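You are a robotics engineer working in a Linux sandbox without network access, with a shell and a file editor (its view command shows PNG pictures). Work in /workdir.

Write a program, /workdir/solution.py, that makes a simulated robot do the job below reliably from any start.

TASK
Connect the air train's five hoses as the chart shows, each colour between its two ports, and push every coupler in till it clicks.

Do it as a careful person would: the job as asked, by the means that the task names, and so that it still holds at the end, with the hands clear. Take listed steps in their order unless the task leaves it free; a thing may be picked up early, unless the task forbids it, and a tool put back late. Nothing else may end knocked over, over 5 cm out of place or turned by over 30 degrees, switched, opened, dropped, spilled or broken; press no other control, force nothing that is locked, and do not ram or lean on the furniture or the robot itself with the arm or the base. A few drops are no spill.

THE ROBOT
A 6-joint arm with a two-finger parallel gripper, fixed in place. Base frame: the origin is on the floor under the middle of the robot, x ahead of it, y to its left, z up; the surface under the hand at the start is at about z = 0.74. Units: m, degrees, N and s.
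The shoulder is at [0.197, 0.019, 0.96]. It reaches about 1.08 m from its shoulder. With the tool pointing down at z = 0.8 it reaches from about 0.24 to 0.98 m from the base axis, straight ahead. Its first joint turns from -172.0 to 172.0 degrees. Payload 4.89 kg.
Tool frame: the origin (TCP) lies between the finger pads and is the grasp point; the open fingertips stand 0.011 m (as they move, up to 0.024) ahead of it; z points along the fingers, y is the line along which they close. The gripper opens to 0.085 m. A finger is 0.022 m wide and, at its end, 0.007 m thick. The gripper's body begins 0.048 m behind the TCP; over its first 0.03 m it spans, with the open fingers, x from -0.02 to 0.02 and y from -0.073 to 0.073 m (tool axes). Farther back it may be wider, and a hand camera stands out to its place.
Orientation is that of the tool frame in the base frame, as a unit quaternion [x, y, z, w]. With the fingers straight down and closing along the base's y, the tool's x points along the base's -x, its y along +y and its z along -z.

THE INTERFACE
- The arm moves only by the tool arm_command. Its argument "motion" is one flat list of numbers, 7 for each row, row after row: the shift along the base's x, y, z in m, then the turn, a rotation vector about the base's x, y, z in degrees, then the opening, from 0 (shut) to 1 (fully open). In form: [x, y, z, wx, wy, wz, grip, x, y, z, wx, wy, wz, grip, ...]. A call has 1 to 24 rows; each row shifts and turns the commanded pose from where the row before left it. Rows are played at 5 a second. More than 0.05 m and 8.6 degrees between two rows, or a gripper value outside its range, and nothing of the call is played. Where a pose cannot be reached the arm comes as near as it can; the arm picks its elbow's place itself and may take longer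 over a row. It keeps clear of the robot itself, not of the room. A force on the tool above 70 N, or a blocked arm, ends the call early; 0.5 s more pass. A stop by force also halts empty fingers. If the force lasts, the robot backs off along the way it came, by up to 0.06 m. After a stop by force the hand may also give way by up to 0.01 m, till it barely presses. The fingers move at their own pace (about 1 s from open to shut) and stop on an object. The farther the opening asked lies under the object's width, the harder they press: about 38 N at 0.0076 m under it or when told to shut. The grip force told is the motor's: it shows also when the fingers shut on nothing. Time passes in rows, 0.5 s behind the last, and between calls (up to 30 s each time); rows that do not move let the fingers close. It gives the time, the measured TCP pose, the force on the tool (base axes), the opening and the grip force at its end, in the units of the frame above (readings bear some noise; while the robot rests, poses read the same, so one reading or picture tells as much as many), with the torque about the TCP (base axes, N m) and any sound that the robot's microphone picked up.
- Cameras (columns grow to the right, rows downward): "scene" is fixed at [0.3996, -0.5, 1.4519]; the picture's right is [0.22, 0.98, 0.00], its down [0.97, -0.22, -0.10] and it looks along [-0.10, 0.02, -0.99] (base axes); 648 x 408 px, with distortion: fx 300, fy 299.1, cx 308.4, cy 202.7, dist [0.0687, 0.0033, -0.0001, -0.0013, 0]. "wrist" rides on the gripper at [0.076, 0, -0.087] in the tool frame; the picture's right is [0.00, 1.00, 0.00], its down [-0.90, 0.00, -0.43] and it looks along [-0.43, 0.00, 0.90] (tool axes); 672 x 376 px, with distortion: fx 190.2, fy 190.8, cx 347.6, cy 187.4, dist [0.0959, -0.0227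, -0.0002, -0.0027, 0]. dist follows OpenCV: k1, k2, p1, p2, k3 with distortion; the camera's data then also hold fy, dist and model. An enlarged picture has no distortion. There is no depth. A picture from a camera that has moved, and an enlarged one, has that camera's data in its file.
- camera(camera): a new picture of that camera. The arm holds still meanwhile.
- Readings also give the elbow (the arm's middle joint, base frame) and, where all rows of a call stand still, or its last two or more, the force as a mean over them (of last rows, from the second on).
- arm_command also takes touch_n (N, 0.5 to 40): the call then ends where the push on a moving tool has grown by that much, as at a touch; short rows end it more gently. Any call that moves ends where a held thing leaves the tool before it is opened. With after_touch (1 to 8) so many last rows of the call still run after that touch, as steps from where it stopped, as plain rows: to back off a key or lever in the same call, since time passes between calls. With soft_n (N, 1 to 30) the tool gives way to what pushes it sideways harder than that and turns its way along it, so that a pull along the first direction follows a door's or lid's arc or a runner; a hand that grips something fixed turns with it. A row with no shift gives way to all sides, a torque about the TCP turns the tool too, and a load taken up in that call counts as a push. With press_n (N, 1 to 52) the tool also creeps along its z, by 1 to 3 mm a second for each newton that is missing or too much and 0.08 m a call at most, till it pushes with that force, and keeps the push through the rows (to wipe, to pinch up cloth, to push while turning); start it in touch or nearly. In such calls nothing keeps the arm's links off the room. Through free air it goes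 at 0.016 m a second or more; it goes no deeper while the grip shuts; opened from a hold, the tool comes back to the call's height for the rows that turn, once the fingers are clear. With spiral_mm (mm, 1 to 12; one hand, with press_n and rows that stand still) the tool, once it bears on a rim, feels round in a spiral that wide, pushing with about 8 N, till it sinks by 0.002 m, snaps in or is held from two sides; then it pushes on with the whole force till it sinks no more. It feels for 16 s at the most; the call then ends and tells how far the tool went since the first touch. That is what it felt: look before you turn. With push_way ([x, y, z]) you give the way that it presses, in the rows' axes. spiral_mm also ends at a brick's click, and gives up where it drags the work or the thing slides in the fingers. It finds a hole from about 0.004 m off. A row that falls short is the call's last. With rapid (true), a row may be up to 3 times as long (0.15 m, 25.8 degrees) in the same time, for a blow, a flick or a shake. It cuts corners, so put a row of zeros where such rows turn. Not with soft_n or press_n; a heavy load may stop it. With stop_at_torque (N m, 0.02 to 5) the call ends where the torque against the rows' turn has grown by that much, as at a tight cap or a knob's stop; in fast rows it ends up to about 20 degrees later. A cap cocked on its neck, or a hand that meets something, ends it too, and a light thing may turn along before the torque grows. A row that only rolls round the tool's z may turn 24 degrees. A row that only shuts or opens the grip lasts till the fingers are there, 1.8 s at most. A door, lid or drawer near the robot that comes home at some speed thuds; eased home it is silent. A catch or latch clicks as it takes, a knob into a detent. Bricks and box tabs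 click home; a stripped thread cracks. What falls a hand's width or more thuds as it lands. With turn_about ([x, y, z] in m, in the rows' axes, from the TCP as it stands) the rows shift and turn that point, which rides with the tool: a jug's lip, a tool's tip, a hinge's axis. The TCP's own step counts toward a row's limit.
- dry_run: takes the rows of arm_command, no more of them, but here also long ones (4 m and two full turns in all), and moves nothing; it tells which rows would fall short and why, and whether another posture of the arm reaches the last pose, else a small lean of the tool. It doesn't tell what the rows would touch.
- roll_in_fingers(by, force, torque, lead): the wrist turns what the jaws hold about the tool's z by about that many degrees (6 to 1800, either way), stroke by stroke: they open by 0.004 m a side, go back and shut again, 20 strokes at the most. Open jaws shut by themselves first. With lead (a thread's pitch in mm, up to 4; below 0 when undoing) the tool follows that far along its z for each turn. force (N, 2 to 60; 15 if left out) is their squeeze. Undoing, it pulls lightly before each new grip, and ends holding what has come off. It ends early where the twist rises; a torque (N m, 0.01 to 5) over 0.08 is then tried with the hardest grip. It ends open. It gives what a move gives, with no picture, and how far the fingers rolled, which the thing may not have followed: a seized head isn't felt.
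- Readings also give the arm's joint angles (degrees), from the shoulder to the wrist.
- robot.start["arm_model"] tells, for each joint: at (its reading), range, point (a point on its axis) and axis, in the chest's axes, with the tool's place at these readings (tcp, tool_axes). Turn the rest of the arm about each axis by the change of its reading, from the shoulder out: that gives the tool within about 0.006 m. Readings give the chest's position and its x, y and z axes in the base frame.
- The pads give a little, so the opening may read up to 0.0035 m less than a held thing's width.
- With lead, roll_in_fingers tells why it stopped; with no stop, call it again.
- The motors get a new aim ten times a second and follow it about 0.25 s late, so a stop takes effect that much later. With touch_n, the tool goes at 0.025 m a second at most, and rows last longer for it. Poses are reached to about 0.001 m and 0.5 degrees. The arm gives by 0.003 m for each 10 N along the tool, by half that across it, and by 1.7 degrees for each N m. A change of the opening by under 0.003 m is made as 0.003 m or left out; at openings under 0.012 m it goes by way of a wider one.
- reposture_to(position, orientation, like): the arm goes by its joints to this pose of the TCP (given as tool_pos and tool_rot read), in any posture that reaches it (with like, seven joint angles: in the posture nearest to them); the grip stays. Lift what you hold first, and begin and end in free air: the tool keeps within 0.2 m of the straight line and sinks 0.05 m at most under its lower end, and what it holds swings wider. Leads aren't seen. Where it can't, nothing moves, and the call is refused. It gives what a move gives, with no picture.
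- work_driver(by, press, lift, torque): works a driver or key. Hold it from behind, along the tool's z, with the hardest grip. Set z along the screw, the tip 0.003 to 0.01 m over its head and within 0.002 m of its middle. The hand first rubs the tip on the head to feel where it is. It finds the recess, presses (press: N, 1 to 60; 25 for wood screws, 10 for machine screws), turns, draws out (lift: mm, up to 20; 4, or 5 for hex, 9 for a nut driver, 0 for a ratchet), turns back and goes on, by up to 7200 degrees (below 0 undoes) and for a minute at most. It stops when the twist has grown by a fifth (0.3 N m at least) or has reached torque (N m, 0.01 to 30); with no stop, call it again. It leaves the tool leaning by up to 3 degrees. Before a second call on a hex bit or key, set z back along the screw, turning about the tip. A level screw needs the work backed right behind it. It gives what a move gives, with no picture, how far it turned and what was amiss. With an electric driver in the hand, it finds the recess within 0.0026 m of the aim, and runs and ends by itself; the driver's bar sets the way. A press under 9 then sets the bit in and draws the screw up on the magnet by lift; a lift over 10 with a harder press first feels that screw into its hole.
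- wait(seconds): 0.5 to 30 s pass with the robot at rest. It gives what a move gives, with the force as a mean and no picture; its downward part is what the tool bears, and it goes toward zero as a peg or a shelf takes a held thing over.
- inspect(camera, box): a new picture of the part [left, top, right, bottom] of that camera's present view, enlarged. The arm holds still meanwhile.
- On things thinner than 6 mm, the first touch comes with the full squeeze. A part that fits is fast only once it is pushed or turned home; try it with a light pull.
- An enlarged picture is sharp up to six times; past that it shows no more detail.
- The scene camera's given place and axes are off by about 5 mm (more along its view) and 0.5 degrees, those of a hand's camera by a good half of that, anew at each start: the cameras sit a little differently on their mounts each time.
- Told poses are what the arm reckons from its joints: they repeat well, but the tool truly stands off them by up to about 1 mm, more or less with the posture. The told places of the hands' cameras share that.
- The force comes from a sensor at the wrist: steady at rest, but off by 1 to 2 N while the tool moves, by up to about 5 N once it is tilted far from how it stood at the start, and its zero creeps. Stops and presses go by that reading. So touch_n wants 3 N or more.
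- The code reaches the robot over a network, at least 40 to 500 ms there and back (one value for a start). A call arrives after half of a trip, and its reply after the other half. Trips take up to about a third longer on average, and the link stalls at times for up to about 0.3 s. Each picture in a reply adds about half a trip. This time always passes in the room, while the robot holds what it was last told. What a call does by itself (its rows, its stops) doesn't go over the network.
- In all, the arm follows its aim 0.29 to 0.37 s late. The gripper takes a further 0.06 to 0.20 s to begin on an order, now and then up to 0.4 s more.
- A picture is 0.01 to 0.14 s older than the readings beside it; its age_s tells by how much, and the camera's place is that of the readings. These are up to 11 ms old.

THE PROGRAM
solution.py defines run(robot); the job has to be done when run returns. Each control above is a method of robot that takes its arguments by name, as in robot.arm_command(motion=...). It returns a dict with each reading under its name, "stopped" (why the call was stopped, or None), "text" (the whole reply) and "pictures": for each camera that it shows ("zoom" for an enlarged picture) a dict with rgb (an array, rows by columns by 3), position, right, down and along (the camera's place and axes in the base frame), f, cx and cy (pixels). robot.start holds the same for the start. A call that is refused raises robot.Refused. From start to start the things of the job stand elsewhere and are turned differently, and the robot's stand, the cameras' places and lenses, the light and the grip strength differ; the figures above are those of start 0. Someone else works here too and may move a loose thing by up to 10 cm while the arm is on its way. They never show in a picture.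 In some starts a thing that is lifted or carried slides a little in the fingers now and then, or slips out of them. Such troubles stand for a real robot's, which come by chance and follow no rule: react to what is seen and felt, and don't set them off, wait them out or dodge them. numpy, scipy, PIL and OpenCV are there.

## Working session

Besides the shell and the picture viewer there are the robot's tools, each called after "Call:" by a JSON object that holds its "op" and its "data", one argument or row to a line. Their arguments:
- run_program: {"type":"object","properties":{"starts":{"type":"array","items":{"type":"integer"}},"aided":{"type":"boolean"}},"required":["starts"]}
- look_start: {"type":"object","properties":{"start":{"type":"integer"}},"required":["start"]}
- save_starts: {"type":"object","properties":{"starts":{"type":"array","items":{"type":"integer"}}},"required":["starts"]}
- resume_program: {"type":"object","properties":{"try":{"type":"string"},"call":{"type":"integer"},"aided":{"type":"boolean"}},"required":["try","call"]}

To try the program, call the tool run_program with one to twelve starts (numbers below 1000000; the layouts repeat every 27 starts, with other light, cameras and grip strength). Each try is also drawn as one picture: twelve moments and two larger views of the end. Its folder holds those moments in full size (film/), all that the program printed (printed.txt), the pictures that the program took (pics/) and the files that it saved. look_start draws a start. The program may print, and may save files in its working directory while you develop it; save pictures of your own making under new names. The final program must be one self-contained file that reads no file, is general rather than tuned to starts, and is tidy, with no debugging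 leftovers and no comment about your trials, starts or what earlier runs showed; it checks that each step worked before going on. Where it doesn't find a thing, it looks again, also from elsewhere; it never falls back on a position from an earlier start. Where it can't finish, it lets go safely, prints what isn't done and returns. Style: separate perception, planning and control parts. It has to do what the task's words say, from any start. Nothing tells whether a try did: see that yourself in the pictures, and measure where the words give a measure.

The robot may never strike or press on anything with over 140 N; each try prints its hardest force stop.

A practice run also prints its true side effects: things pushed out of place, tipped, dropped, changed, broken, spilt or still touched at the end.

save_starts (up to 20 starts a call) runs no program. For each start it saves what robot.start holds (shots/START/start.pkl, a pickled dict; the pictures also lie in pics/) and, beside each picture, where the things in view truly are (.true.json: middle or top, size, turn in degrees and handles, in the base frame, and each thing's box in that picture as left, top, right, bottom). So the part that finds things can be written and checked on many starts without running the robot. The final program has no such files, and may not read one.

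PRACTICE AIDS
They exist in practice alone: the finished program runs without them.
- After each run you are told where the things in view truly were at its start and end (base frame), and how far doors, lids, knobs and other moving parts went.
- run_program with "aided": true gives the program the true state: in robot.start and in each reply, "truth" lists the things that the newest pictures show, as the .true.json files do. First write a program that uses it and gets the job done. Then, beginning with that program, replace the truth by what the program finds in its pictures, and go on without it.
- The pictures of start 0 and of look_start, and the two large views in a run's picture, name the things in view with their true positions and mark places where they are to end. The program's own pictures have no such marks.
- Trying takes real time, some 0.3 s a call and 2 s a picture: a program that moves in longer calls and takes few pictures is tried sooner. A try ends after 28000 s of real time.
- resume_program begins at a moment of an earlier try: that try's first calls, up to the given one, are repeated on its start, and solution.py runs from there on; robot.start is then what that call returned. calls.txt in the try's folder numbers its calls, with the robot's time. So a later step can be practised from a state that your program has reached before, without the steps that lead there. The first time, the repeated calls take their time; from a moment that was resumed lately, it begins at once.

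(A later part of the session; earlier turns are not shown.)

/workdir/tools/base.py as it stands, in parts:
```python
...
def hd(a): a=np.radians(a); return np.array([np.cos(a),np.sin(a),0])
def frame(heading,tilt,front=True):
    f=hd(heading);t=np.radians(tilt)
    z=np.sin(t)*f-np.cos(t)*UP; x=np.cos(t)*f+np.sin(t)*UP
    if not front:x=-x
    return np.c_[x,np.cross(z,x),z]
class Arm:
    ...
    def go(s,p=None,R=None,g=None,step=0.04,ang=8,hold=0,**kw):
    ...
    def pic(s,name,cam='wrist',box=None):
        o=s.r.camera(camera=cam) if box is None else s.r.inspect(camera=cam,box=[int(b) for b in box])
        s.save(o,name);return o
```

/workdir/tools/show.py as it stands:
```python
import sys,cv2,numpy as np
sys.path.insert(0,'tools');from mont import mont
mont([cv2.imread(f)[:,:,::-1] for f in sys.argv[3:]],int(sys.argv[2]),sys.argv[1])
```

View /workdir/view/a.png

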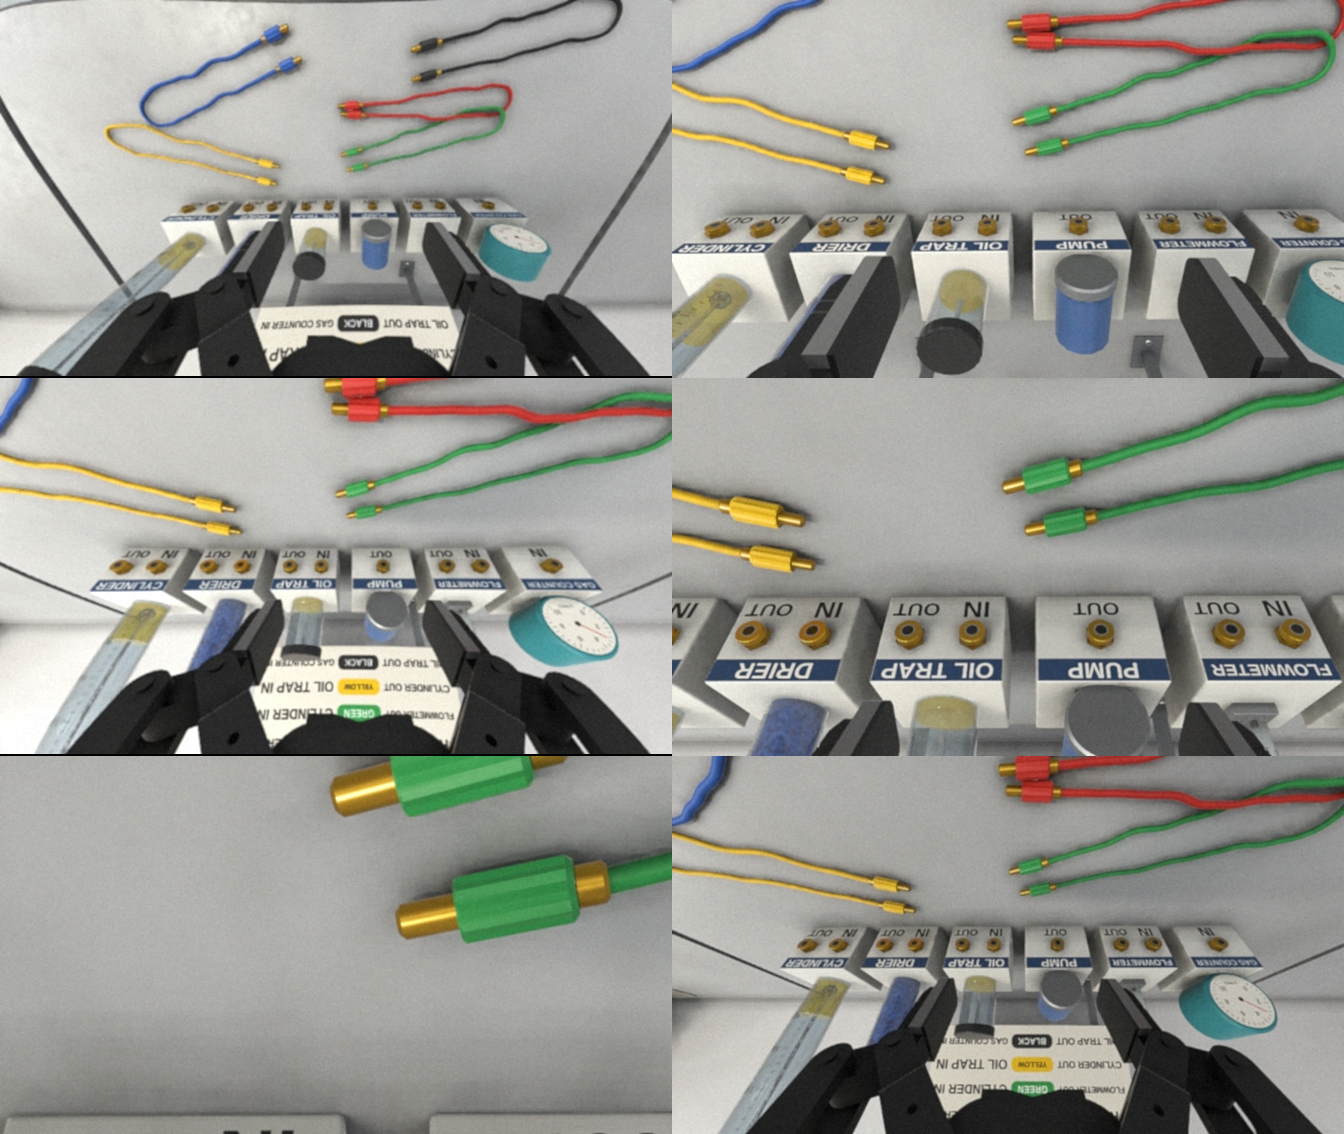

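```bash
cd /workdir; cat tools/base.py > solution.py; cat >> solution.py <<'E'
def run(robot):
    a=Arm(robot)
    h=-46;f=hd(h);l=hd(h+90);c=np.array([0.60,-0.46,0.775])
    a.go(c-0.15*f+[0,0,0.28],frame(h,0,False),g=0.7)
    for i,(dl,df,dz,t) in enumerate([(-0.19,0.10,0.08,25),(0.06,0.10,0.08,25),(0.31,0.10,0.08,25),(0.06,0.04,0.16,10),(-0.19,0.04,0.16,10)]):
        a.go(c-df*f+dl*l+[0,0,dz],frame(h,t,False))
        a.pic(f'v{i}',box=[180,80,516,268]);a.pic(f'w{i}',box=[278,150,418,230])
    a.go(c-0.12*f+[0,0,0.14],frame(h+90,0,False))
    a.pic('s',cam='scene',box=[250,150,500,330])
    for g in (1,0.6,0.35,0.18,0):
        a.go(g=g);a.pic(f'g{g}',box=[180,150,516,338])
E
```

```text
(no output)
```

Call:
{"op": "run_program", "data": {
  "starts": [0]
}}

```text
start 0: the program ran to its end; ended at 27 s after 28 calls; force stops 0; side effects: none; picture: runs/005_start0/film.png
truly, at the start (base frame, m): red hose middle [0.571, -0.2, 0.745]; red coupler middle [0.456, -0.31, 0.747], turned -43.0 degrees; red coupler middle [0.47, -0.318, 0.747], turned -44.0 degrees; blue hose middle [0.256, -0.474, 0.744]; blue coupler middle [0.301, -0.321, 0.747], turned -24.0 degrees; blue coupler middle [0.339, -0.338, 0.747], turned 156.0 degrees; green hose middle [0.613, -0.241, 0.745]; green coupler middle [0.519, -0.371, 0.747], turned -29.0 degrees; green coupler middle [0.552, -0.386, 0.747], turned -31.0 degrees; yellow hose middle [0.283, -0.606, 0.744]; yellow coupler middle [0.412, -0.512, 0.747], turned -63.0 degrees; yellow coupler middle [0.432, -0.549, 0.747], turned 120.0 degrees; black hose middle [0.591, -0.044, 0.744]; black coupler middle [0.484, -0.163, 0.747], turned 146.0 degrees; black coupler middle [0.519, -0.187, 0.747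], turned -35.0 degrees
truly, at the end (base frame, m): red hose middle [0.571, -0.2, 0.745]; red coupler middle [0.456, -0.31, 0.747], turned -43.0 degrees; red coupler middle [0.47, -0.318, 0.747], turned -44.0 degrees; blue hose middle [0.256, -0.474, 0.744]; blue coupler middle [0.301, -0.321, 0.747], turned -24.0 degrees; blue coupler middle [0.339, -0.338, 0.747], turned 156.0 degrees; green hose middle [0.613, -0.241, 0.745]; green coupler middle [0.519, -0.371, 0.747], turned -29.0 degrees; green coupler middle [0.552, -0.386, 0.747], turned -31.0 degrees; yellow hose middle [0.283, -0.606, 0.744]; yellow coupler middle [0.412, -0.512, 0.747], turned -63.0 degrees; yellow coupler middle [0.432, -0.549, 0.747], turned 120.0 degrees; black hose middle [0.591, -0.044, 0.744]; black coupler middle [0.484, -0.163, 0.747], turned 146.0 degrees; black coupler middle [0.519, -0.187, 0.747], turned -35.0 degrees
go [ 0.4958 -0.3521  1.055 ] err [-0.3  0.6  0.4] [ 0.   0.1 -0.2] None F [-0.5, -0.3, 0.2] [0.05, -0.07, -0.02] gap 0.0591 0.1 [-52.7, 8.2, 0.0, 94.0, 102.1, 90.1, -6.6] []
go [ 0.3939 -0.5201  0.855 ] err [ 0.1 -0.6  0.9] [ 0.2 -0.   0.1] None F [-0.3, 0.0, 0.0] [0.02, -0.04, 0.01] gap 0.0591 0.1 [-74.6, 23.7, 0.0, 118.9, 164.7, 78.2, -26.3] []
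go [ 0.5737 -0.3464  0.855 ] err [ 0.1 -0.   0.3] [ 0.   0.1 -0.1] None F [-0.7, -0.5, 0.2] [0.11, -0.09, 0.07] gap 0.0591 0.0 [-46.5, 24.6, 0.0, 118.5, 168.0, 89.9, -0.4] []
go [ 0.7535 -0.1727  0.855 ] err [-0.   0.3  0.5] [ 0.   0.1 -0.1] None F [-0.6, 0.2, -0.3] [0.0, -0.13, 0.03] gap 0.0591 0.1 [-21.3, 34.8, 0.0, 99.3, 156.9, 100.3, 22.7] []
go [ 0.6154 -0.3895  0.935 ] err [ 0.2 -0.4 -0.1] [ 0.1 -0.1  0.2] None F [-0.1, -0.3, -0.1] [0.05, -0.02, 0.02] gap 0.0591 0.0 [-46.5, 25.2, 0.0, 93.6, 128.9, 89.8, -0.7] []
go [ 0.4355 -0.5632  0.935 ] err [ 0.2 -0.3  0. ] [ 0.1 -0.1  0.2] None F [0.0, -0.2, -0.2] [0.05, 0.02, 0.01] gap 0.0591 0.1 [-69.2, 24.9, 0.0, 93.8, 127.9, 85.9, -23.1] []
go [ 0.5166 -0.3737  0.915 ] err [ 0.7 -0.6 -0.3] [0.1 0.1 0. ] None F [-0.4, -0.4, -0.4] [0.05, -0.06, 0.0] gap 0.0591 0.0 [-52.4, 19.5, 0.0, 101.8, 121.1, 90.1, -96.4] []
go [ 0.5166 -0.3737  0.915 ] err [ 0.8 -0.7 -0.3] [0.2 0.2 0. ] None F [-0.2, -0.6, -0.4] [0.06, -0.03, 0.0] gap 0.0851 0.2 [-52.4, 19.5, 0.0, 101.8, 121.1, 90.0, -96.4] []
go [ 0.5166 -0.3737  0.915 ] err [ 0.8 -0.7 -0.3] [0.2 0.2 0. ] None F [-0.2, -1.0, -0.2] [0.14, -0.04, 0.0] gap 0.0512 0.0 [-52.4, 19.5, 0.0, 101.8, 121.1, 90.0, -96.4] []
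go [ 0.5166 -0.3737  0.915 ] err [ 0.8 -0.7 -0.3] [0.2 0.2 0. ] None F [-0.5, -0.9, -0.3] [0.11, -0.07, -0.01] gap 0.0291 0.2 [-52.4, 19.5, 0.0, 101.8, 121.1, 90.0, -96.4] []
go [ 0.5166 -0.3737  0.915 ] err [ 0.8 -0.7 -0.3] [0.2 0.2 0. ] None F [-0.2, -0.6, -0.2] [0.08, -0.04, 0.0] gap 0.0151 0.1 [-52.4, 19.5, 0.0, 101.8, 121.1, 90.0, -96.4] []
go [ 0.5166 -0.3737  0.915 ] err [ 0.8 -0.7 -0.3] [0.2 0.2 0. ] None F [-0.3, -0.6, -0.2] [0.06, -0.04, 0.0] gap 0.0 27.5 [-52.4, 19.5, 0.0, 101.8, 121.1, 90.0, -96.4] []
```

```bash
cd /workdir; python3 tools/show.py view/a.png 3 $(ls -d runs/*|tail -1)/pics/*zoom.png
```

```text
(no output)
```

View /workdir/view/a.png

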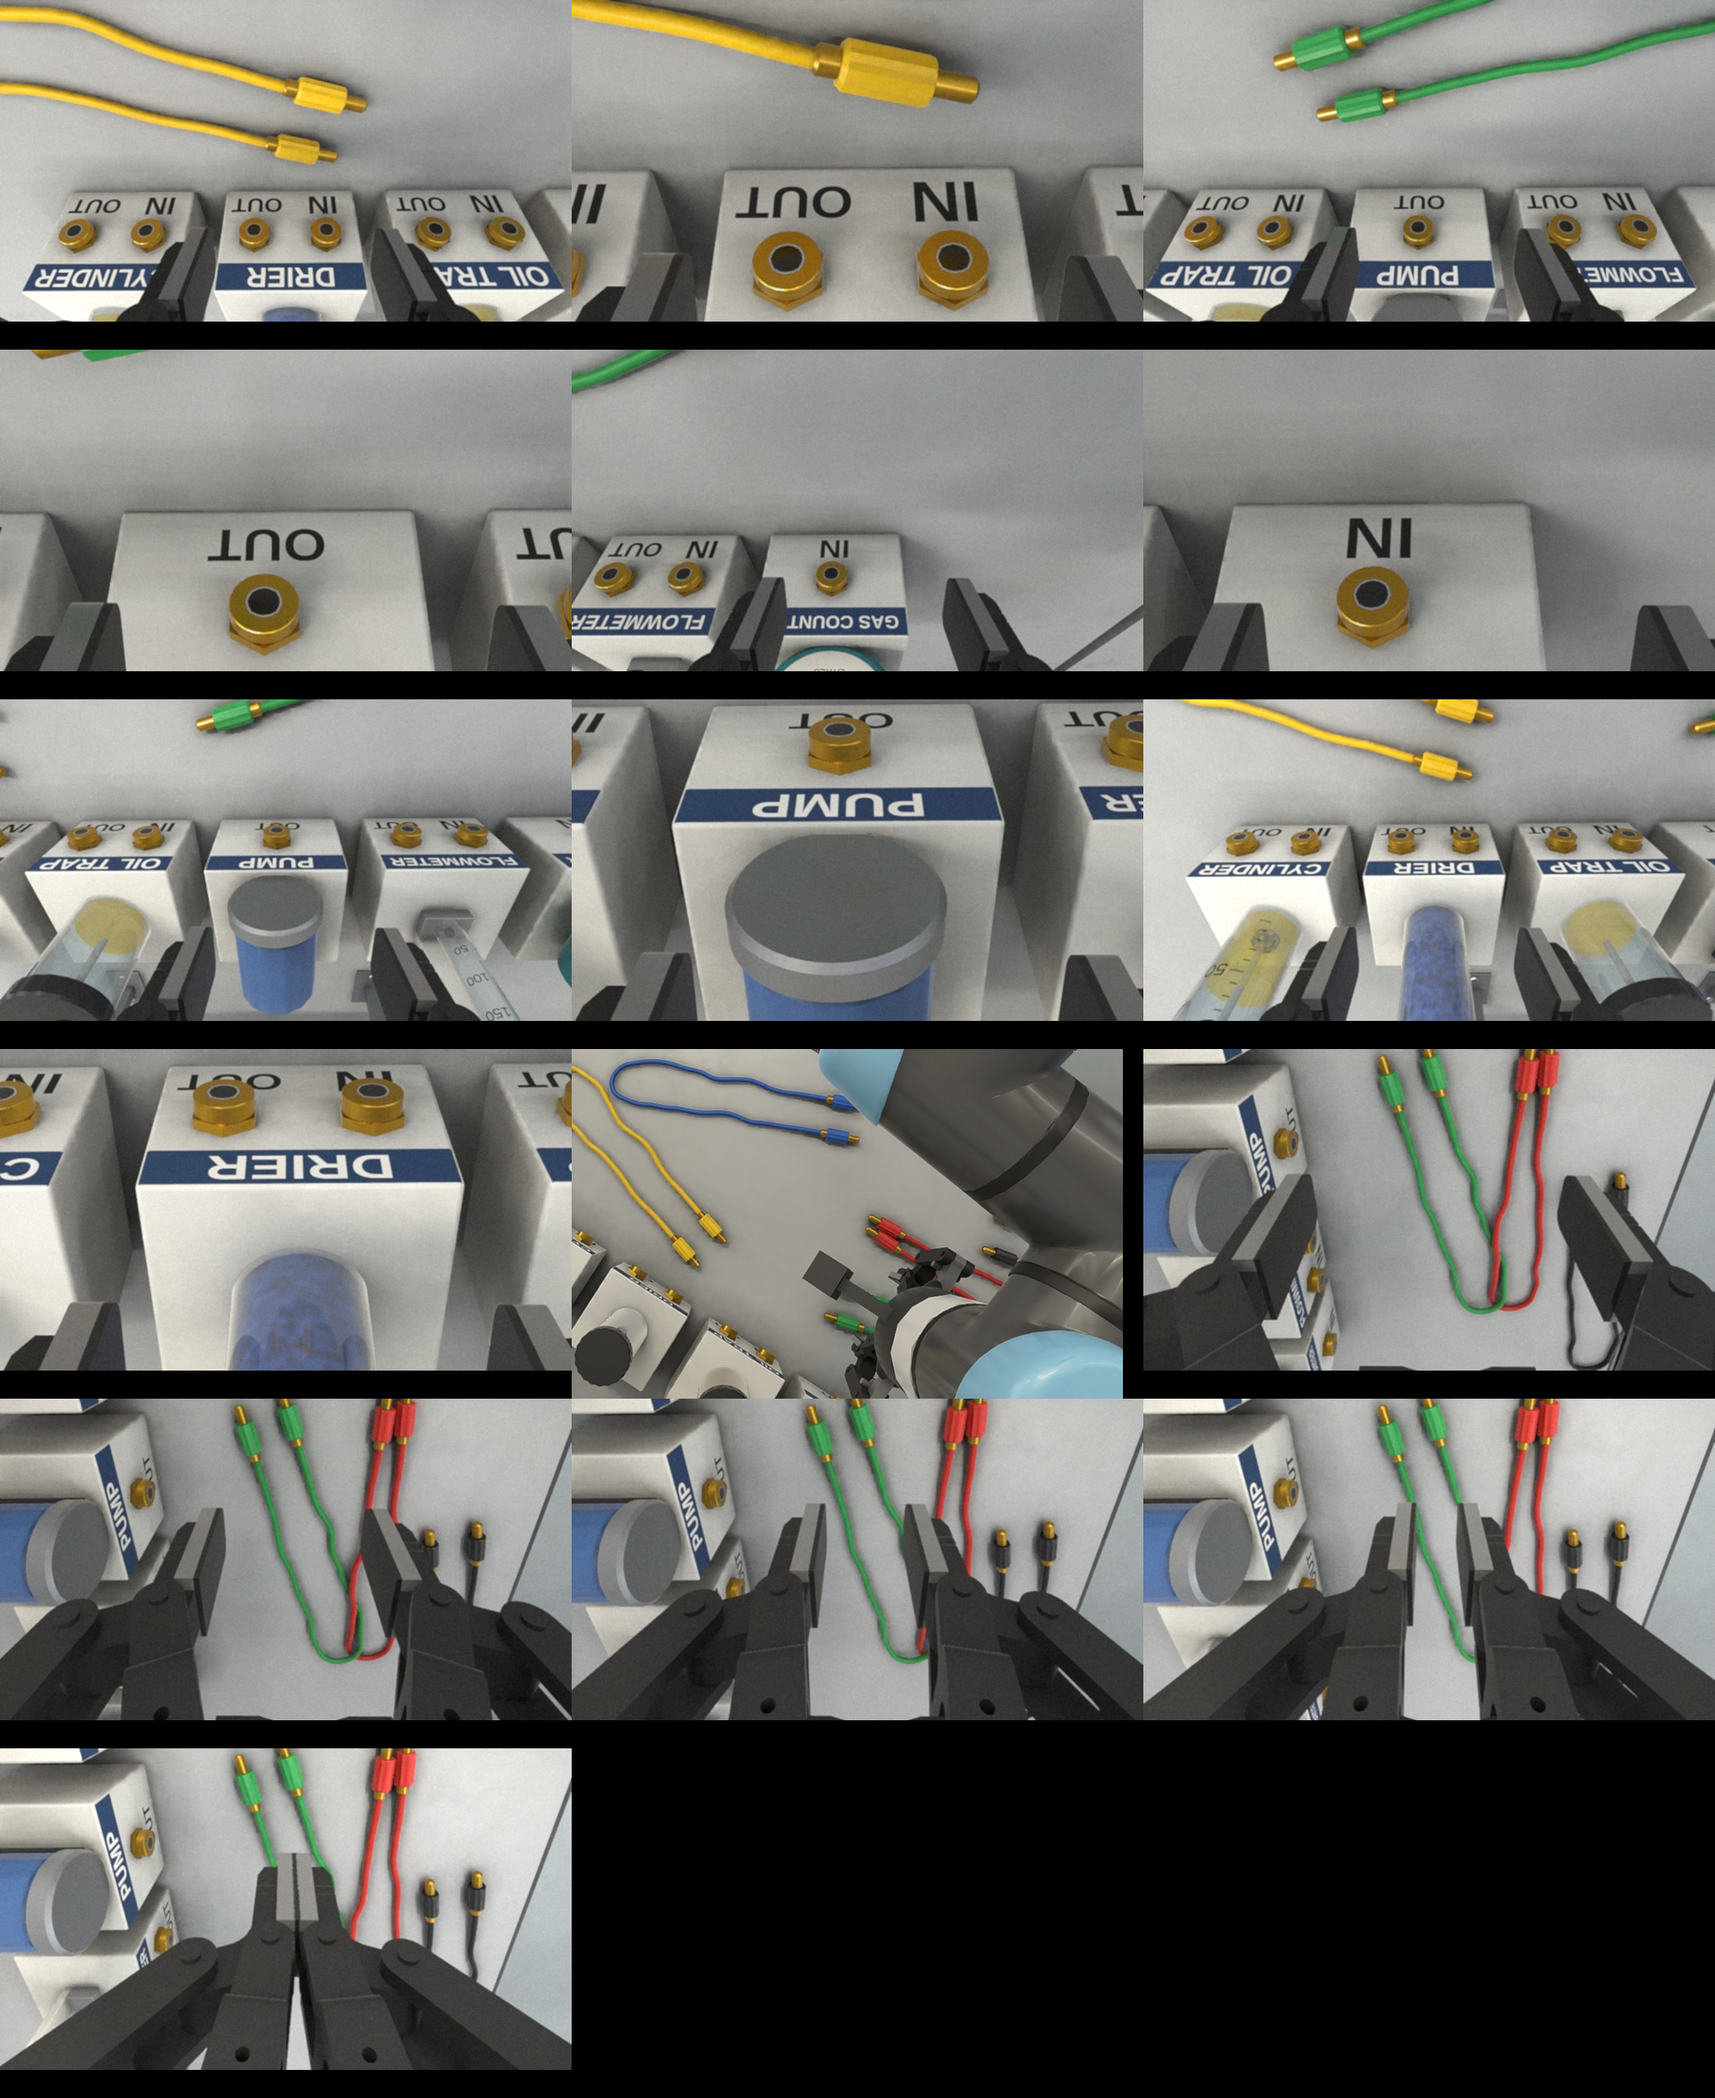

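```bash
cd /workdir; cat > tools/tri.py <<'E'
import pickle,numpy as np,cv2
from scipy.optimize import least_squares
from scipy import ndimage as ni
def L(n,d='runs/005_start0'): return list(pickle.load(open(f'{d}/{n}.pkl','rb'))['pictures'].values())[0]
def ray(p,u,v): d=p['along']+(u-p['cx'])/p['f']*p['right']+(v-p['cy'])/p['f']*p['down'];return d/np.linalg.norm(d)
def proj(p,X): d=X-p['position'];z=d@p['along'];return np.array([p['cx']+p['f']*(d@p['right'])/z,p['cy']+p['f']*(d@p['down'])/z]).T
def holes(p):
    hsv=cv2.cvtColor(cv2.GaussianBlur(p['rgb'],(0,0),.7),cv2.COLOR_RGB2HSV)
    m=(hsv[...,0]>10)&(hsv[...,0]<32)&(hsv[...,1]>110)
    h=ni.binary_fill_holes(m)&~m
    lab,n=ni.label(h);o=[]
    for i in range(1,n+1):
        y,x=np.nonzero(lab==i)
        if len(x)>20 and np.median(hsv[y,x,2])<110:o.append((x.mean(),y.mean(),x.max()-x.min()+1))
    return o
if __name__=='__main__':
    obs=[]
    for n in 'v0 w0 v1 w1 v2 w2 v3 w3 v4 w4'.split():
        p=L(n)
        for u,v,w in holes(p):
            d=ray(p,u,v);X=p['position']+d*(0.775-p['position'][2])/d[2];obs.append((n,p,u,v,w,X))
    f=np.array([np.cos(np.radians(-46)),np.sin(np.radians(-46)),0]);l=np.cross([0,0,1],f)
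    obs.sort(key=lambda o:o[5]@l);G=[]
    for o in obs:
        if G and abs((o[5]-G[-1][-1][5])@l)<0.02:G[-1].append(o)
        else:G.append([o])
    for g in G:
        if len({o[0][1] for o in g})<2: print('single',g[0][5].round(4),g[0][5]@l);continue
        r=least_squares(lambda X:np.concatenate([proj(o[1],X)-o[2:4] for o in g]),g[0][5])
        print([o[0] for o in g],r.x.round(4),round(r.x@f,4),round(r.x@l,4),np.abs(r.fun).max().round(1),[round(1e3*o[4]*((r.x-o[1]['position'])@o[1]['along'])/o[1]['f'],1) for o in g])
E
python3 tools/tri.py
```

```text
single [ 0.3556 -0.6987  0.775 ] -0.2295266324731833
single [ 0.3926 -0.6626  0.775 ] -0.17789986849854733
['v0', 'w0', 'w4'] [ 0.4388 -0.5955  0.7854] 0.7332 -0.098 0.9 [np.float64(10.7), np.float64(10.5), np.float64(10.7)]
['w4', 'v0', 'w0'] [ 0.4739 -0.562   0.7838] 0.7335 -0.0496 0.5 [np.float64(10.7), np.float64(10.2), np.float64(10.8)]
single [ 0.5245 -0.529   0.775 ] 0.00979397859610919
single [ 0.5418 -0.5165  0.775 ] 0.030963393982792915
single [ 0.5613 -0.4932  0.775 ] 0.061143308432493014
single [ 0.5796 -0.4796  0.775 ] 0.08377388994081648
['v1', 'w1', 'w3'] [ 0.6261 -0.4095  0.7842] 0.7295 0.1659 1.2 [np.float64(11.2), np.float64(10.9), np.float64(10.9)]
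single [ 0.6936 -0.3598  0.775 ] 0.24904791361492776
single [ 0.7106 -0.3474  0.775 ] 0.2698887950972007
single [ 0.7305 -0.3239  0.775 ] 0.3004465608010801
single [ 0.7484 -0.3104  0.775 ] 0.322705108180889
single [ 0.8047 -0.2512  0.775 ] 0.4043762551620548
```

```bash
cd /workdir; cat > tools/tri2.py <<'E'
import sys;sys.path.insert(0,'tools')
from tri import *
from scipy.spatial.transform import Rotation as Rot
S=np.array([.24,.145,.095,0,-.095,-.145,-.215,-.265,-.335,-.385])
def ports(x):
    f=np.array([np.cos(x[3]),np.sin(x[3]),0]);l=np.cross([0,0,1],f);return x[:3]+S[:,None]*l
x0=np.array([0.6261,-0.4095,0.7842,np.radians(-46.5)])
obs=[]
for n in 'v0 w0 v1 w1 v2 w2 v3 w3 v4 w4'.split():
    p=L(n);P=proj(p,ports(x0))
    for u,v,w in holes(p):
        k=np.argmin(np.linalg.norm(P-[u,v],axis=1));obs.append((n,p,k,u,v))
def res(x):
    o=[]
    for n,p,k,u,v in obs:
        C=np.c_[p['right'],p['down'],p['along']];C2=C@Rot.from_rotvec(x[7:10]).as_matrix()
        q=dict(p,position=p['position']+C@x[4:7],right=C2[:,0],down=C2[:,1],along=C2[:,2])
        o.append((proj(q,ports(x)[k])-[u,v])/p['f']*1e3)
    return np.r_[np.concatenate(o),x[4:7]/0.003,x[7:10]/0.005]
r=least_squares(res,np.r_[x0,np.zeros(6)]);print(r.x[:3],np.degrees(r.x[3]),r.x[4:7]*1e3,np.degrees(r.x[7:]))
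for o,e in zip(obs,r.fun.reshape(-1,2)):print(o[0],o[2],e.round(1))
x=r.x;f=np.array([np.cos(x[3]),np.sin(x[3]),0]);l=np.cross([0,0,1],f)
def loc(X):return (np.array([(X-x[:3])@f,(X-x[:3])@l,X[2]-0.74])*1e3).round(1)
def tri(*a):
    A=np.zeros((3,3));b=np.zeros(3)
    for n,u,v in a:
        p=L(n);d=ray(p,u,v);M=np.eye(3)-np.outer(d,d);A+=M;b+=M@p['position']
    return loc(np.linalg.solve(A,b))
k=2016/1736
def m(n,u,v): return n,(u*k)%672,(v*k)%411
print('pump top-left',tri(m('v1',1357,293),m('w3',681,833)),'right',tri(m('v1',1513,293),m('w3',1016,833)))
print('label low',tri(m('v1',1360,264),m('w3',692,798)))
print('bottom',tri(m('w1',124,518),m('v3',224,830)))
E
python3 tools/tri2.py
```

```text
[ 0.62195594 -0.40528217  0.78002522] -45.00986907229498 [ 0.21917984 -5.47494895 -0.72520683] [ 0.35952526 -0.05932758 -0.31655534]
v0 5 [-5.3  0.3]
v0 4 [3.1 0.2]
v0 7 [-3.8 -1.6]
v0 6 [3.7 1.2]
v0 9 [-2.8  0.4]
v0 8 [5.8 0.2]
w0 6 [2.5 2.1]
w0 7 [-5.1 -2.9]
v1 3 [0.8 0.3]
v1 2 [-5.2 -0. ]
v1 1 [ 3.1 -0.1]
v1 4 [6.4 0.5]
v1 5 [-2.9  0.9]
w1 3 [-0.  -0.1]
v2 1 [ 5.7 -0.4]
v2 0 [-0.1 -0.4]
v2 2 [-3.6  0. ]
w2 0 [-1.  -0.7]
w3 3 [-0.2 -0.4]
w4 6 [2.3 0.2]
w4 7 [-3.6  0.1]
pump top-left [ 16.2 -47.4  82.1] right [17.4 47.3 82.4]
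label low [ 15.9 -48.1  63.2]
bottom [ 17.5 -48.4   1.4]
```

```bash
cd /workdir; sed -i 's/^S=.*/S=np.array([.24,.144,.096,0,-.096,-.144,-.216,-.264,-.336,-.384])/' tools/tri2.py; python3 tools/tri2.py
```

```text
[ 0.62599706 -0.40955812  0.78261925] -45.029451927522786 [-0.06842686 -0.59338122  2.75098756] [ 0.11943956 -0.0189557  -0.31654149]
v0 5 [0.5 0.1]
v0 4 [0.1 0.1]
v0 7 [ 0.8 -1.8]
v0 6 [-0.2  1.1]
v0 9 [0.  0.2]
v0 8 [0.4 0. ]
w0 6 [-1.4  2. ]
w0 7 [-0.6 -3.1]
v1 3 [1.1 0.4]
v1 2 [0.5 0.1]
v1 1 [-0.2  0.1]
v1 4 [1.  0.5]
v1 5 [0.  0.9]
w1 3 [0.3 0. ]
v2 1 [ 0.2 -0.1]
v2 0 [ 0.1 -0.1]
v2 2 [-0.6  0.2]
w2 0 [-0.8 -0.4]
w3 3 [-0.3 -0.4]
w4 6 [-0.6  0.1]
w4 7 [-0.3 -0.1]
pump top-left [ 10.3 -47.2  82.1] right [11.5 47.5 82.4]
label low [ 10.  -47.9  63.2]
bottom [ 11.6 -48.2   1.4]
```

```bash
cd /workdir; cat >> tools/base.py <<'E'
S0=np.array([.24,.144,.096,0,-.096,-.144,-.216,-.264,-.336,-.384])
NAMES=['GC in','FM in','FM out','PUMP out','OT in','OT out','DR in','DR out','CY in','CY out']
E
cat tools/base.py > solution.py; cat >> solution.py <<'E'
def run(robot):
    a=Arm(robot)
    h=-45.03;f=hd(h);l=hd(h+90);c=np.array([0.626,-0.4096,0.7823])
    T=12;t=np.radians(T)
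    low=0.0235*np.cos(t)+0.011*np.sin(t)
    R=frame(66,T,False);sl=np.array([0.339,-0.338,0.7475])-0.0035*hd(66)
    d=(low+0.001-0.0075)/np.cos(t)
    g=sl-d*R[:,2]
    a.go(g+[0,0,0.2],frame(-20,0,False),g=0.4)
    a.go(g+[0,0,0.06],R);a.pic('a',box=[236,130,460,256])
    a.go(g+[0,0,0.01]);a.go(g,touch_n=5);a.pic('b',box=[264,160,432,254])
    a.go(g=0);a.pic('c',box=[264,160,432,254])
    a.go(g+[0,0,0.08],step=0.02);a.pic('d',box=[264,160,432,254])
    R=frame(h,T,False);P=c+S0[7]*l
    def at(s):return P+(s-0.027)*f-d*R[:,2]
    a.go(at(-0.06)+[0,0,0.04],R,step=0.02);a.pic('e')
    a.go(at(-0.015),step=0.02);a.pic('f',box=[264,160,432,254])
    a.go(at(-0.003),step=0.02);a.pic('g',box=[264,160,432,254])
    for s in np.arange(0,0.028,0.002):
        st=a.go(at(s),hold=2);print(s,np.array(st['contact_force'])@f,[k for k in st['text'].split('\n') if 'sound' in k or 'click' in k])
        if np.array(st['contact_force'])@f<-35:break
    a.pic('h',box=[264,160,432,254]);print(a.st['text'])
    a.go(g=0.4);a.go(a.p-0.03*f+[0,0,0.1]);a.pic('i');a.pic('j',cam='scene')
E
```

```text
(no output)
```

Call:
{"op": "run_program", "data": {
  "starts": [0]
}}

```text
start 0: the program ran to its end; ended at 42 s after 35 calls; force stops 0; side effects: none; picture: runs/006_start0/film.png
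truly, at the start (base frame, m): red hose middle [0.571, -0.2, 0.745]; red coupler middle [0.456, -0.31, 0.747], turned -43.0 degrees; red coupler middle [0.47, -0.318, 0.747], turned -44.0 degrees; blue hose middle [0.256, -0.474, 0.744]; blue coupler middle [0.301, -0.321, 0.747], turned -24.0 degrees; blue coupler middle [0.339, -0.338, 0.747], turned 156.0 degrees; green hose middle [0.613, -0.241, 0.745]; green coupler middle [0.519, -0.371, 0.747], turned -29.0 degrees; green coupler middle [0.552, -0.386, 0.747], turned -31.0 degrees; yellow hose middle [0.283, -0.606, 0.744]; yellow coupler middle [0.412, -0.512, 0.747], turned -63.0 degrees; yellow coupler middle [0.432, -0.549, 0.747], turned 120.0 degrees; black hose middle [0.591, -0.044, 0.744]; black coupler middle [0.484, -0.163, 0.747], turned 146.0 degrees; black coupler middle [0.519, -0.187, 0.747], turned -35.0 degrees
truly, at the end (base frame, m): red hose middle [0.571, -0.2, 0.745]; red coupler middle [0.456, -0.31, 0.747], turned -43.0 degrees; red coupler middle [0.47, -0.318, 0.747], turned -44.0 degrees; blue hose middle [0.244, -0.504, 0.745]; blue coupler middle [0.431, -0.569, 0.75], turned -22.0 degrees; green hose middle [0.613, -0.241, 0.745]; green coupler middle [0.519, -0.371, 0.747], turned -29.0 degrees; green coupler middle [0.552, -0.386, 0.747], turned -31.0 degrees; yellow hose middle [0.284, -0.606, 0.743]; yellow coupler middle [0.412, -0.512, 0.747], turned -62.0 degrees; yellow coupler middle [0.431, -0.547, 0.748], turned 133.0 degrees; black hose middle [0.591, -0.044, 0.744]; black coupler middle [0.484, -0.163, 0.747], turned 146.0 degrees; black coupler middle [0.519, -0.187, 0.747], turned -35.0 degrees
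8967771236 []
go [ 0.4258 -0.5827  0.8011] err [-6.9  6.3  0. ] [1.2 1.2 0. ] None F [-22.1, 21.8, 2.8] [0.32, 0.38, 0.05] gap 0.0148 38.1 [-71.1, 36.2, 0.0, 99.5, 144.8, 85.5, -25.8] []
0.012 -31.041872366852566 []
go [ 0.4272 -0.5842  0.8011] err [-6.7  6.5 -0.5] [1.4 1.1 0.2] None F [-20.7, 22.1, 2.0] [0.39, 0.37, 0.08] gap 0.0148 37.7 [-71.0, 36.4, 0.0, 99.0, 144.5, 85.4, -25.8] []
0.014 -30.264684422556375 []
go [ 0.4286 -0.5856  0.8011] err [-7.2  7.  -0.7] [1.4 1.3 0. ] None F [-22.7, 23.2, 2.9] [0.47, 0.39, 0.06] gap 0.0148 37.9 [-70.9, 36.6, 0.0, 98.7, 144.3, 85.6, -25.6] []
0.016 -32.456381927550666 []
go [ 0.43   -0.587   0.8011] err [-7.   6.6 -1.5] [1.4 1.2 0. ] None F [-21.9, 22.9, 2.4] [0.44, 0.36, 0.07] gap 0.0148 37.8 [-70.9, 36.9, 0.0, 98.3, 144.2, 85.5, -25.5] []
0.018000000000000002 -31.67874969498096 []
go [ 0.4315 -0.5884  0.8011] err [-6.6  6.1 -1.6] [ 1.4  1.2 -0.1] None F [-21.2, 21.2, 0.5] [0.42, 0.4, 0.07] gap 0.0148 37.5 [-70.7, 37.1, 0.0, 97.9, 144.0, 85.6, -25.3] []
0.02 -29.98132341253412 []
go [ 0.4329 -0.5898  0.8011] err [-6.3  5.9 -1.9] [ 1.4  1.2 -0.1] None F [-19.7, 19.8, 0.2] [0.4, 0.37, 0.06] gap 0.0148 37.9 [-70.7, 37.4, 0.0, 97.5, 144.0, 85.5, -25.2] []
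0.022 -27.930751052209065 []
go [ 0.4343 -0.5912  0.8011] err [-6.3  6.  -1.6] [1.2 1.2 0. ] None F [-19.1, 20.1, 1.2] [0.33, 0.3, 0.06] gap 0.0148 37.6 [-70.6, 37.5, 0.0, 97.2, 143.9, 85.5, -25.2] []
0.024 -27.71895226313684 []
go [ 0.4357 -0.5926  0.8011] err [-6.9  6.1 -1.5] [ 1.4  1.2 -0.1] None F [-19.7, 21.2, 1.9] [0.36, 0.36, 0.05] gap 0.0148 37.6 [-70.6, 37.7, 0.0, 96.9, 143.7, 85.5, -25.1] []
0.026000000000000002 -28.921218746489195 []
time: 38.1
tool_pos: [0.4288, -0.5865, 0.7996]
tool_rot: [0.382, 0.92, -0.033, 0.082]
contact_force: [-19.7, 21.2, 1.9]
mean force: [-19.62, 20.77, 1.79]
moment: [0.36, 0.36, 0.05]
finger_gap: 0.0148
finger_force: 37.6
joint angles: [-70.6, 37.7, 0.0, 96.9, 143.7, 85.5, -25.1]
elbow: [0.153, -0.243, 1.2958]
joints allow a turn about the tool's z of: [200.0, -150.0]
chest position: [-0.0004, 0.0004, 0.96]
chest axes: [[1.0, 0.0, 0.0005], [0.0, 1.0, -0.0005], [-0.0005, 0.0005, 1.0]]
go [ 0.4357 -0.5926  0.8011] err [-6.6  5.7 -1.8] [ 1.4  1.2 -0.1] None F [-0.4, 0.2, 0.0] [-0.02, -0.07, 0.01] gap 0.0344 0.1 [-70.6, 37.6, 0.0, 96.9, 143.7, 85.5, -25.1] []
go [ 0.4145 -0.5714  0.9011] err [-0.3 -0.2  0.3] [-0.1 -0.2 -0. ] None F [-0.1, -0.3, -0.4] [0.07, -0.04, -0.01] gap 0.0344 0.1 [-71.7, 26.2, 0.0, 98.3, 135.3, 84.5, -26.2] []
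```

```bash
cd /workdir; python3 tools/show.py view/a.png 3 $(ls $(ls -d runs/*|tail -1)/pics/*.png | tail -n +3 | grep -v scene)
```

```text
(no output)
```

View /workdir/view/a.png

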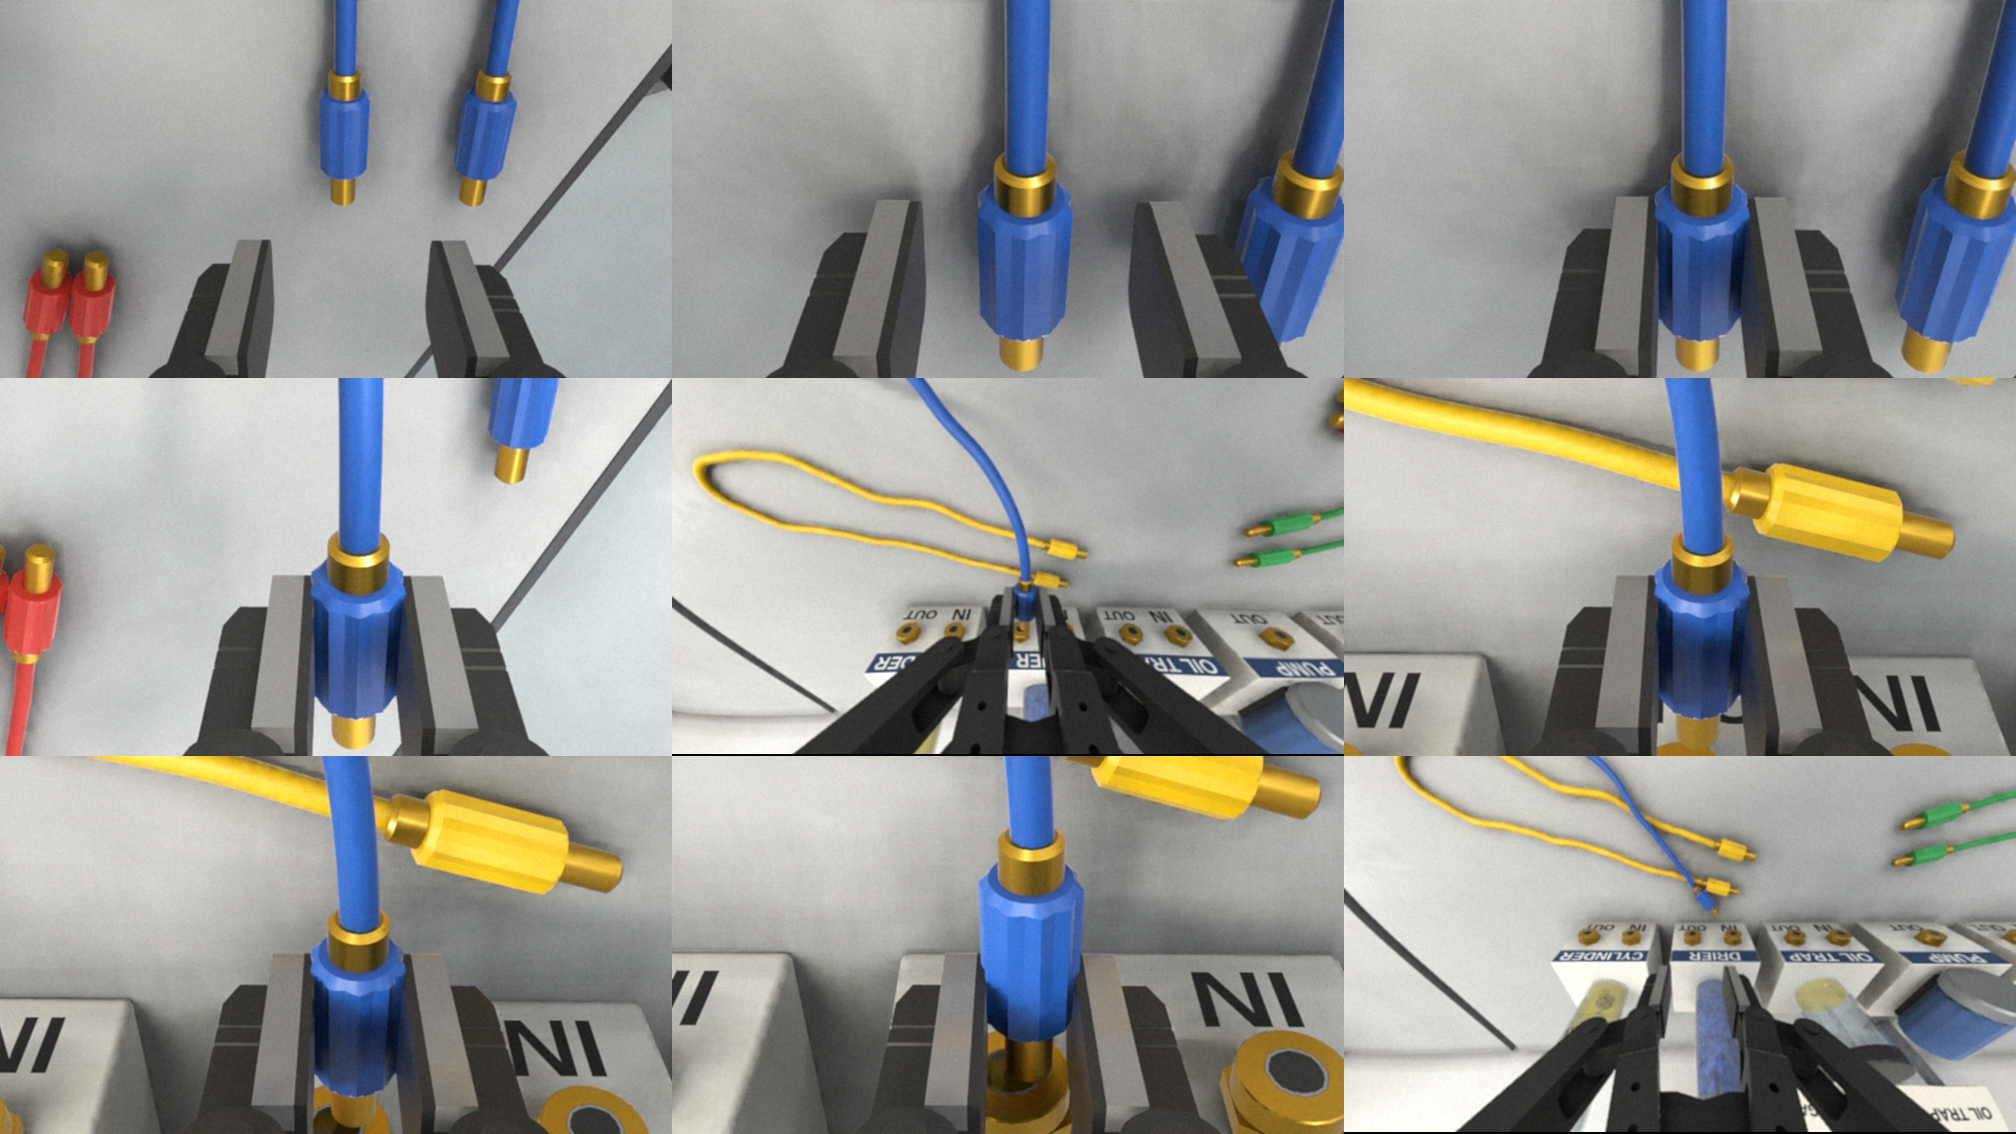

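```bash
cd /workdir; head -24 runs/006_start0/printed.txt | cut -c1-170; cat runs/006_start0/calls.txt | tr '\n' ';'
```

```text
go [ 0.336  -0.3448  0.9663] err [-0.5  0.6  0.2] [-0.2  0.3 -0. ] None F [-0.5, -0.3, 0.3] [0.05, -0.09, 0.01] gap 0.0344 0.1 [-68.9, -4.1, 0.0, 120.7, 116.7, 90.3, -48.
go [ 0.336  -0.3448  0.8263] err [-0.5 -0.1  0.7] [ 0. -0.  0.] None F [-0.1, 0.2, 0.4] [-0.04, -0.02, 0.0] gap 0.0344 0.1 [-73.6, 12.3, 0.0, 126.6, 129.7, 82.2, -140.2] 
go [ 0.336  -0.3448  0.7763] err [-0.4  0.4  0.9] [-0.1 -0.1  0. ] None F [0.0, -0.2, 0.6] [0.02, 0.03, 0.01] gap 0.0344 0.0 [-73.5, 19.0, 0.0, 128.8, 138.7, 82.2, -140.2
go [ 0.336  -0.3448  0.7663] err [0.  0.6 1. ] [-0.1  0.   0. ] None F [0.0, -0.3, 1.0] [0.04, 0.02, 0.02] gap 0.0344 0.0 [-73.5, 20.5, 0.0, 129.1, 140.6, 82.2, -140.2] [
go [ 0.336  -0.3448  0.7663] err [0.  0.7 0.9] [-0.2 -0.1 -0.1] None F [0.0, 0.0, 0.8] [-0.01, 0.04, 0.02] gap 0.0148 37.7 [-73.5, 20.5, 0.0, 129.1, 140.6, 82.2, -140.2] 
go [ 0.336  -0.3448  0.8463] err [-0.4  0.3  0.7] [-0.1 -0.1  0. ] None F [-0.2, 0.4, -0.3] [-0.04, -0.02, -0.01] gap 0.0148 37.8 [-73.6, 9.8, 0.0, 125.6, 126.3, 82.2, -1
go [ 0.3749 -0.5318  0.8411] err [ 0.5 -1.   0.3] [-0. -0. -0.] None F [-0.1, 0.0, -0.5] [-0.02, -0.02, 0.02] gap 0.0148 38.1 [-74.2, 25.7, 0.0, 110.4, 146.6, 84.2, -28.7
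go [ 0.4067 -0.5636  0.8011] err [ 0.5 -1.1  0.2] [0.  0.1 0.1] None F [-0.5, -0.1, 0.0] [0.02, -0.07, 0.04] gap 0.0148 38.0 [-72.1, 34.2, 0.0, 103.8, 148.7, 84.6, -26.6]
go [ 0.4152 -0.5721  0.8011] err [ 0.4 -0.6  0. ] [0.  0.1 0.1] None F [-0.5, 0.2, -0.4] [-0.03, -0.07, 0.01] gap 0.0148 37.3 [-71.6, 35.3, 0.0, 101.8, 147.8, 84.7, -26.1
go [ 0.4173 -0.5743  0.8011] err [-0.1 -0.5  0.1] [0.  0.1 0.1] None F [-0.5, 0.2, -0.8] [-0.04, -0.09, 0.01] gap 0.0148 38.0 [-71.5, 35.6, 0.0, 101.2, 147.6, 84.7, -26.1
0.0 -0.4948636069121374 []
go [ 0.4187 -0.5757  0.8011] err [-0.5  0.1 -0.1] [0.2 0.1 0.1] None F [-2.9, 2.9, -0.1] [-0.01, -0.04, 0.02] gap 0.0148 37.5 [-71.4, 35.8, 0.0, 100.9, 147.2, 84.8, -26.0
0.002 -4.101218768695706 []
go [ 0.4202 -0.5771  0.8011] err [-1.9  1.3  0.1] [0.5 0.5 0.1] None F [-7.9, 8.0, 0.3] [0.14, 0.05, 0.06] gap 0.0148 37.8 [-71.3, 35.9, 0.0, 100.5, 146.5, 85.0, -26.0] [
0.004 -11.243033303723088 []
go [ 0.4216 -0.5785  0.8011] err [-3.3  2.8  0.1] [ 0.5  0.5 -0. ] None F [-10.6, 9.8, 2.3] [0.11, 0.06, 0.04] gap 0.0148 37.5 [-71.3, 35.9, 0.0, 100.5, 146.5, 85.0, -25.
0.006 -14.424680166678414 []
go [ 0.423  -0.5799  0.8011] err [-4.5  3.9  0. ] [0.9 0.7 0.2] None F [-14.8, 15.8, 3.6] [0.24, 0.13, 0.09] gap 0.0148 37.5 [-71.3, 36.0, 0.0, 100.1, 145.8, 85.1, -25.9]
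0.008 -21.637834778519068 []
go [ 0.4244 -0.5813  0.8011] err [-5.8  5.2 -0.1] [0.9 0.9 0. ] None F [-17.3, 17.4, 3.9] [0.21, 0.21, 0.05] gap 0.0148 37.5 [-71.2, 36.1, 0.0, 99.9, 145.6, 85.3, -25.8] 
0.01 -24.536638967771236 []
go [ 0.4258 -0.5827  0.8011] err [-6.9  6.3  0. ] [1.2 1.2 0. ] None F [-22.1, 21.8, 2.8] [0.32, 0.38, 0.05] gap 0.0148 38.1 [-71.1, 36.2, 0.0, 99.5, 144.8, 85.5, -25.8] 
0.012 -31.041872366852566 []
go [ 0.4272 -0.5842  0.8011] err [-6.7  6.5 -0.5] [1.4 1.1 0.2] None F [-20.7, 22.1, 2.0] [0.39, 0.37, 0.08] gap 0.0148 37.7 [-71.0, 36.4, 0.0, 99.0, 144.5, 85.4, -25.8] 
1 1.8 s arm_command;2 4.8 s arm_command;3 4.9 s inspect;4 6.2 s arm_command;5 7.4 s arm_command;6 7.6 s inspect;7 9.3 s arm_command;8 9.4 s inspect;9 11.1 s arm_command;10 11.2 s inspect;11 14.9 s arm_command;12 15.0 s camera;13 16.7 s arm_command;14 16.9 s inspect;15 17.9 s arm_command;16 18.1 s inspect;17 19.6 s arm_command;18 21.0 s arm_command;19 22.4 s arm_command;20 23.8 s arm_command;21 25.2 s arm_command;22 26.6 s arm_command;23 28.1 s arm_command;24 29.6 s arm_command;25 31.0 s arm_command;26 32.4 s arm_command;27 33.8 s arm_command;28 35.2 s arm_command;29 36.6 s arm_command;30 38.1 s arm_command;31 38.2 s inspect;32 40.3 s arm_command;33 41.7 s arm_command;34 41.9 s camera;35 42.0 s camera;
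```

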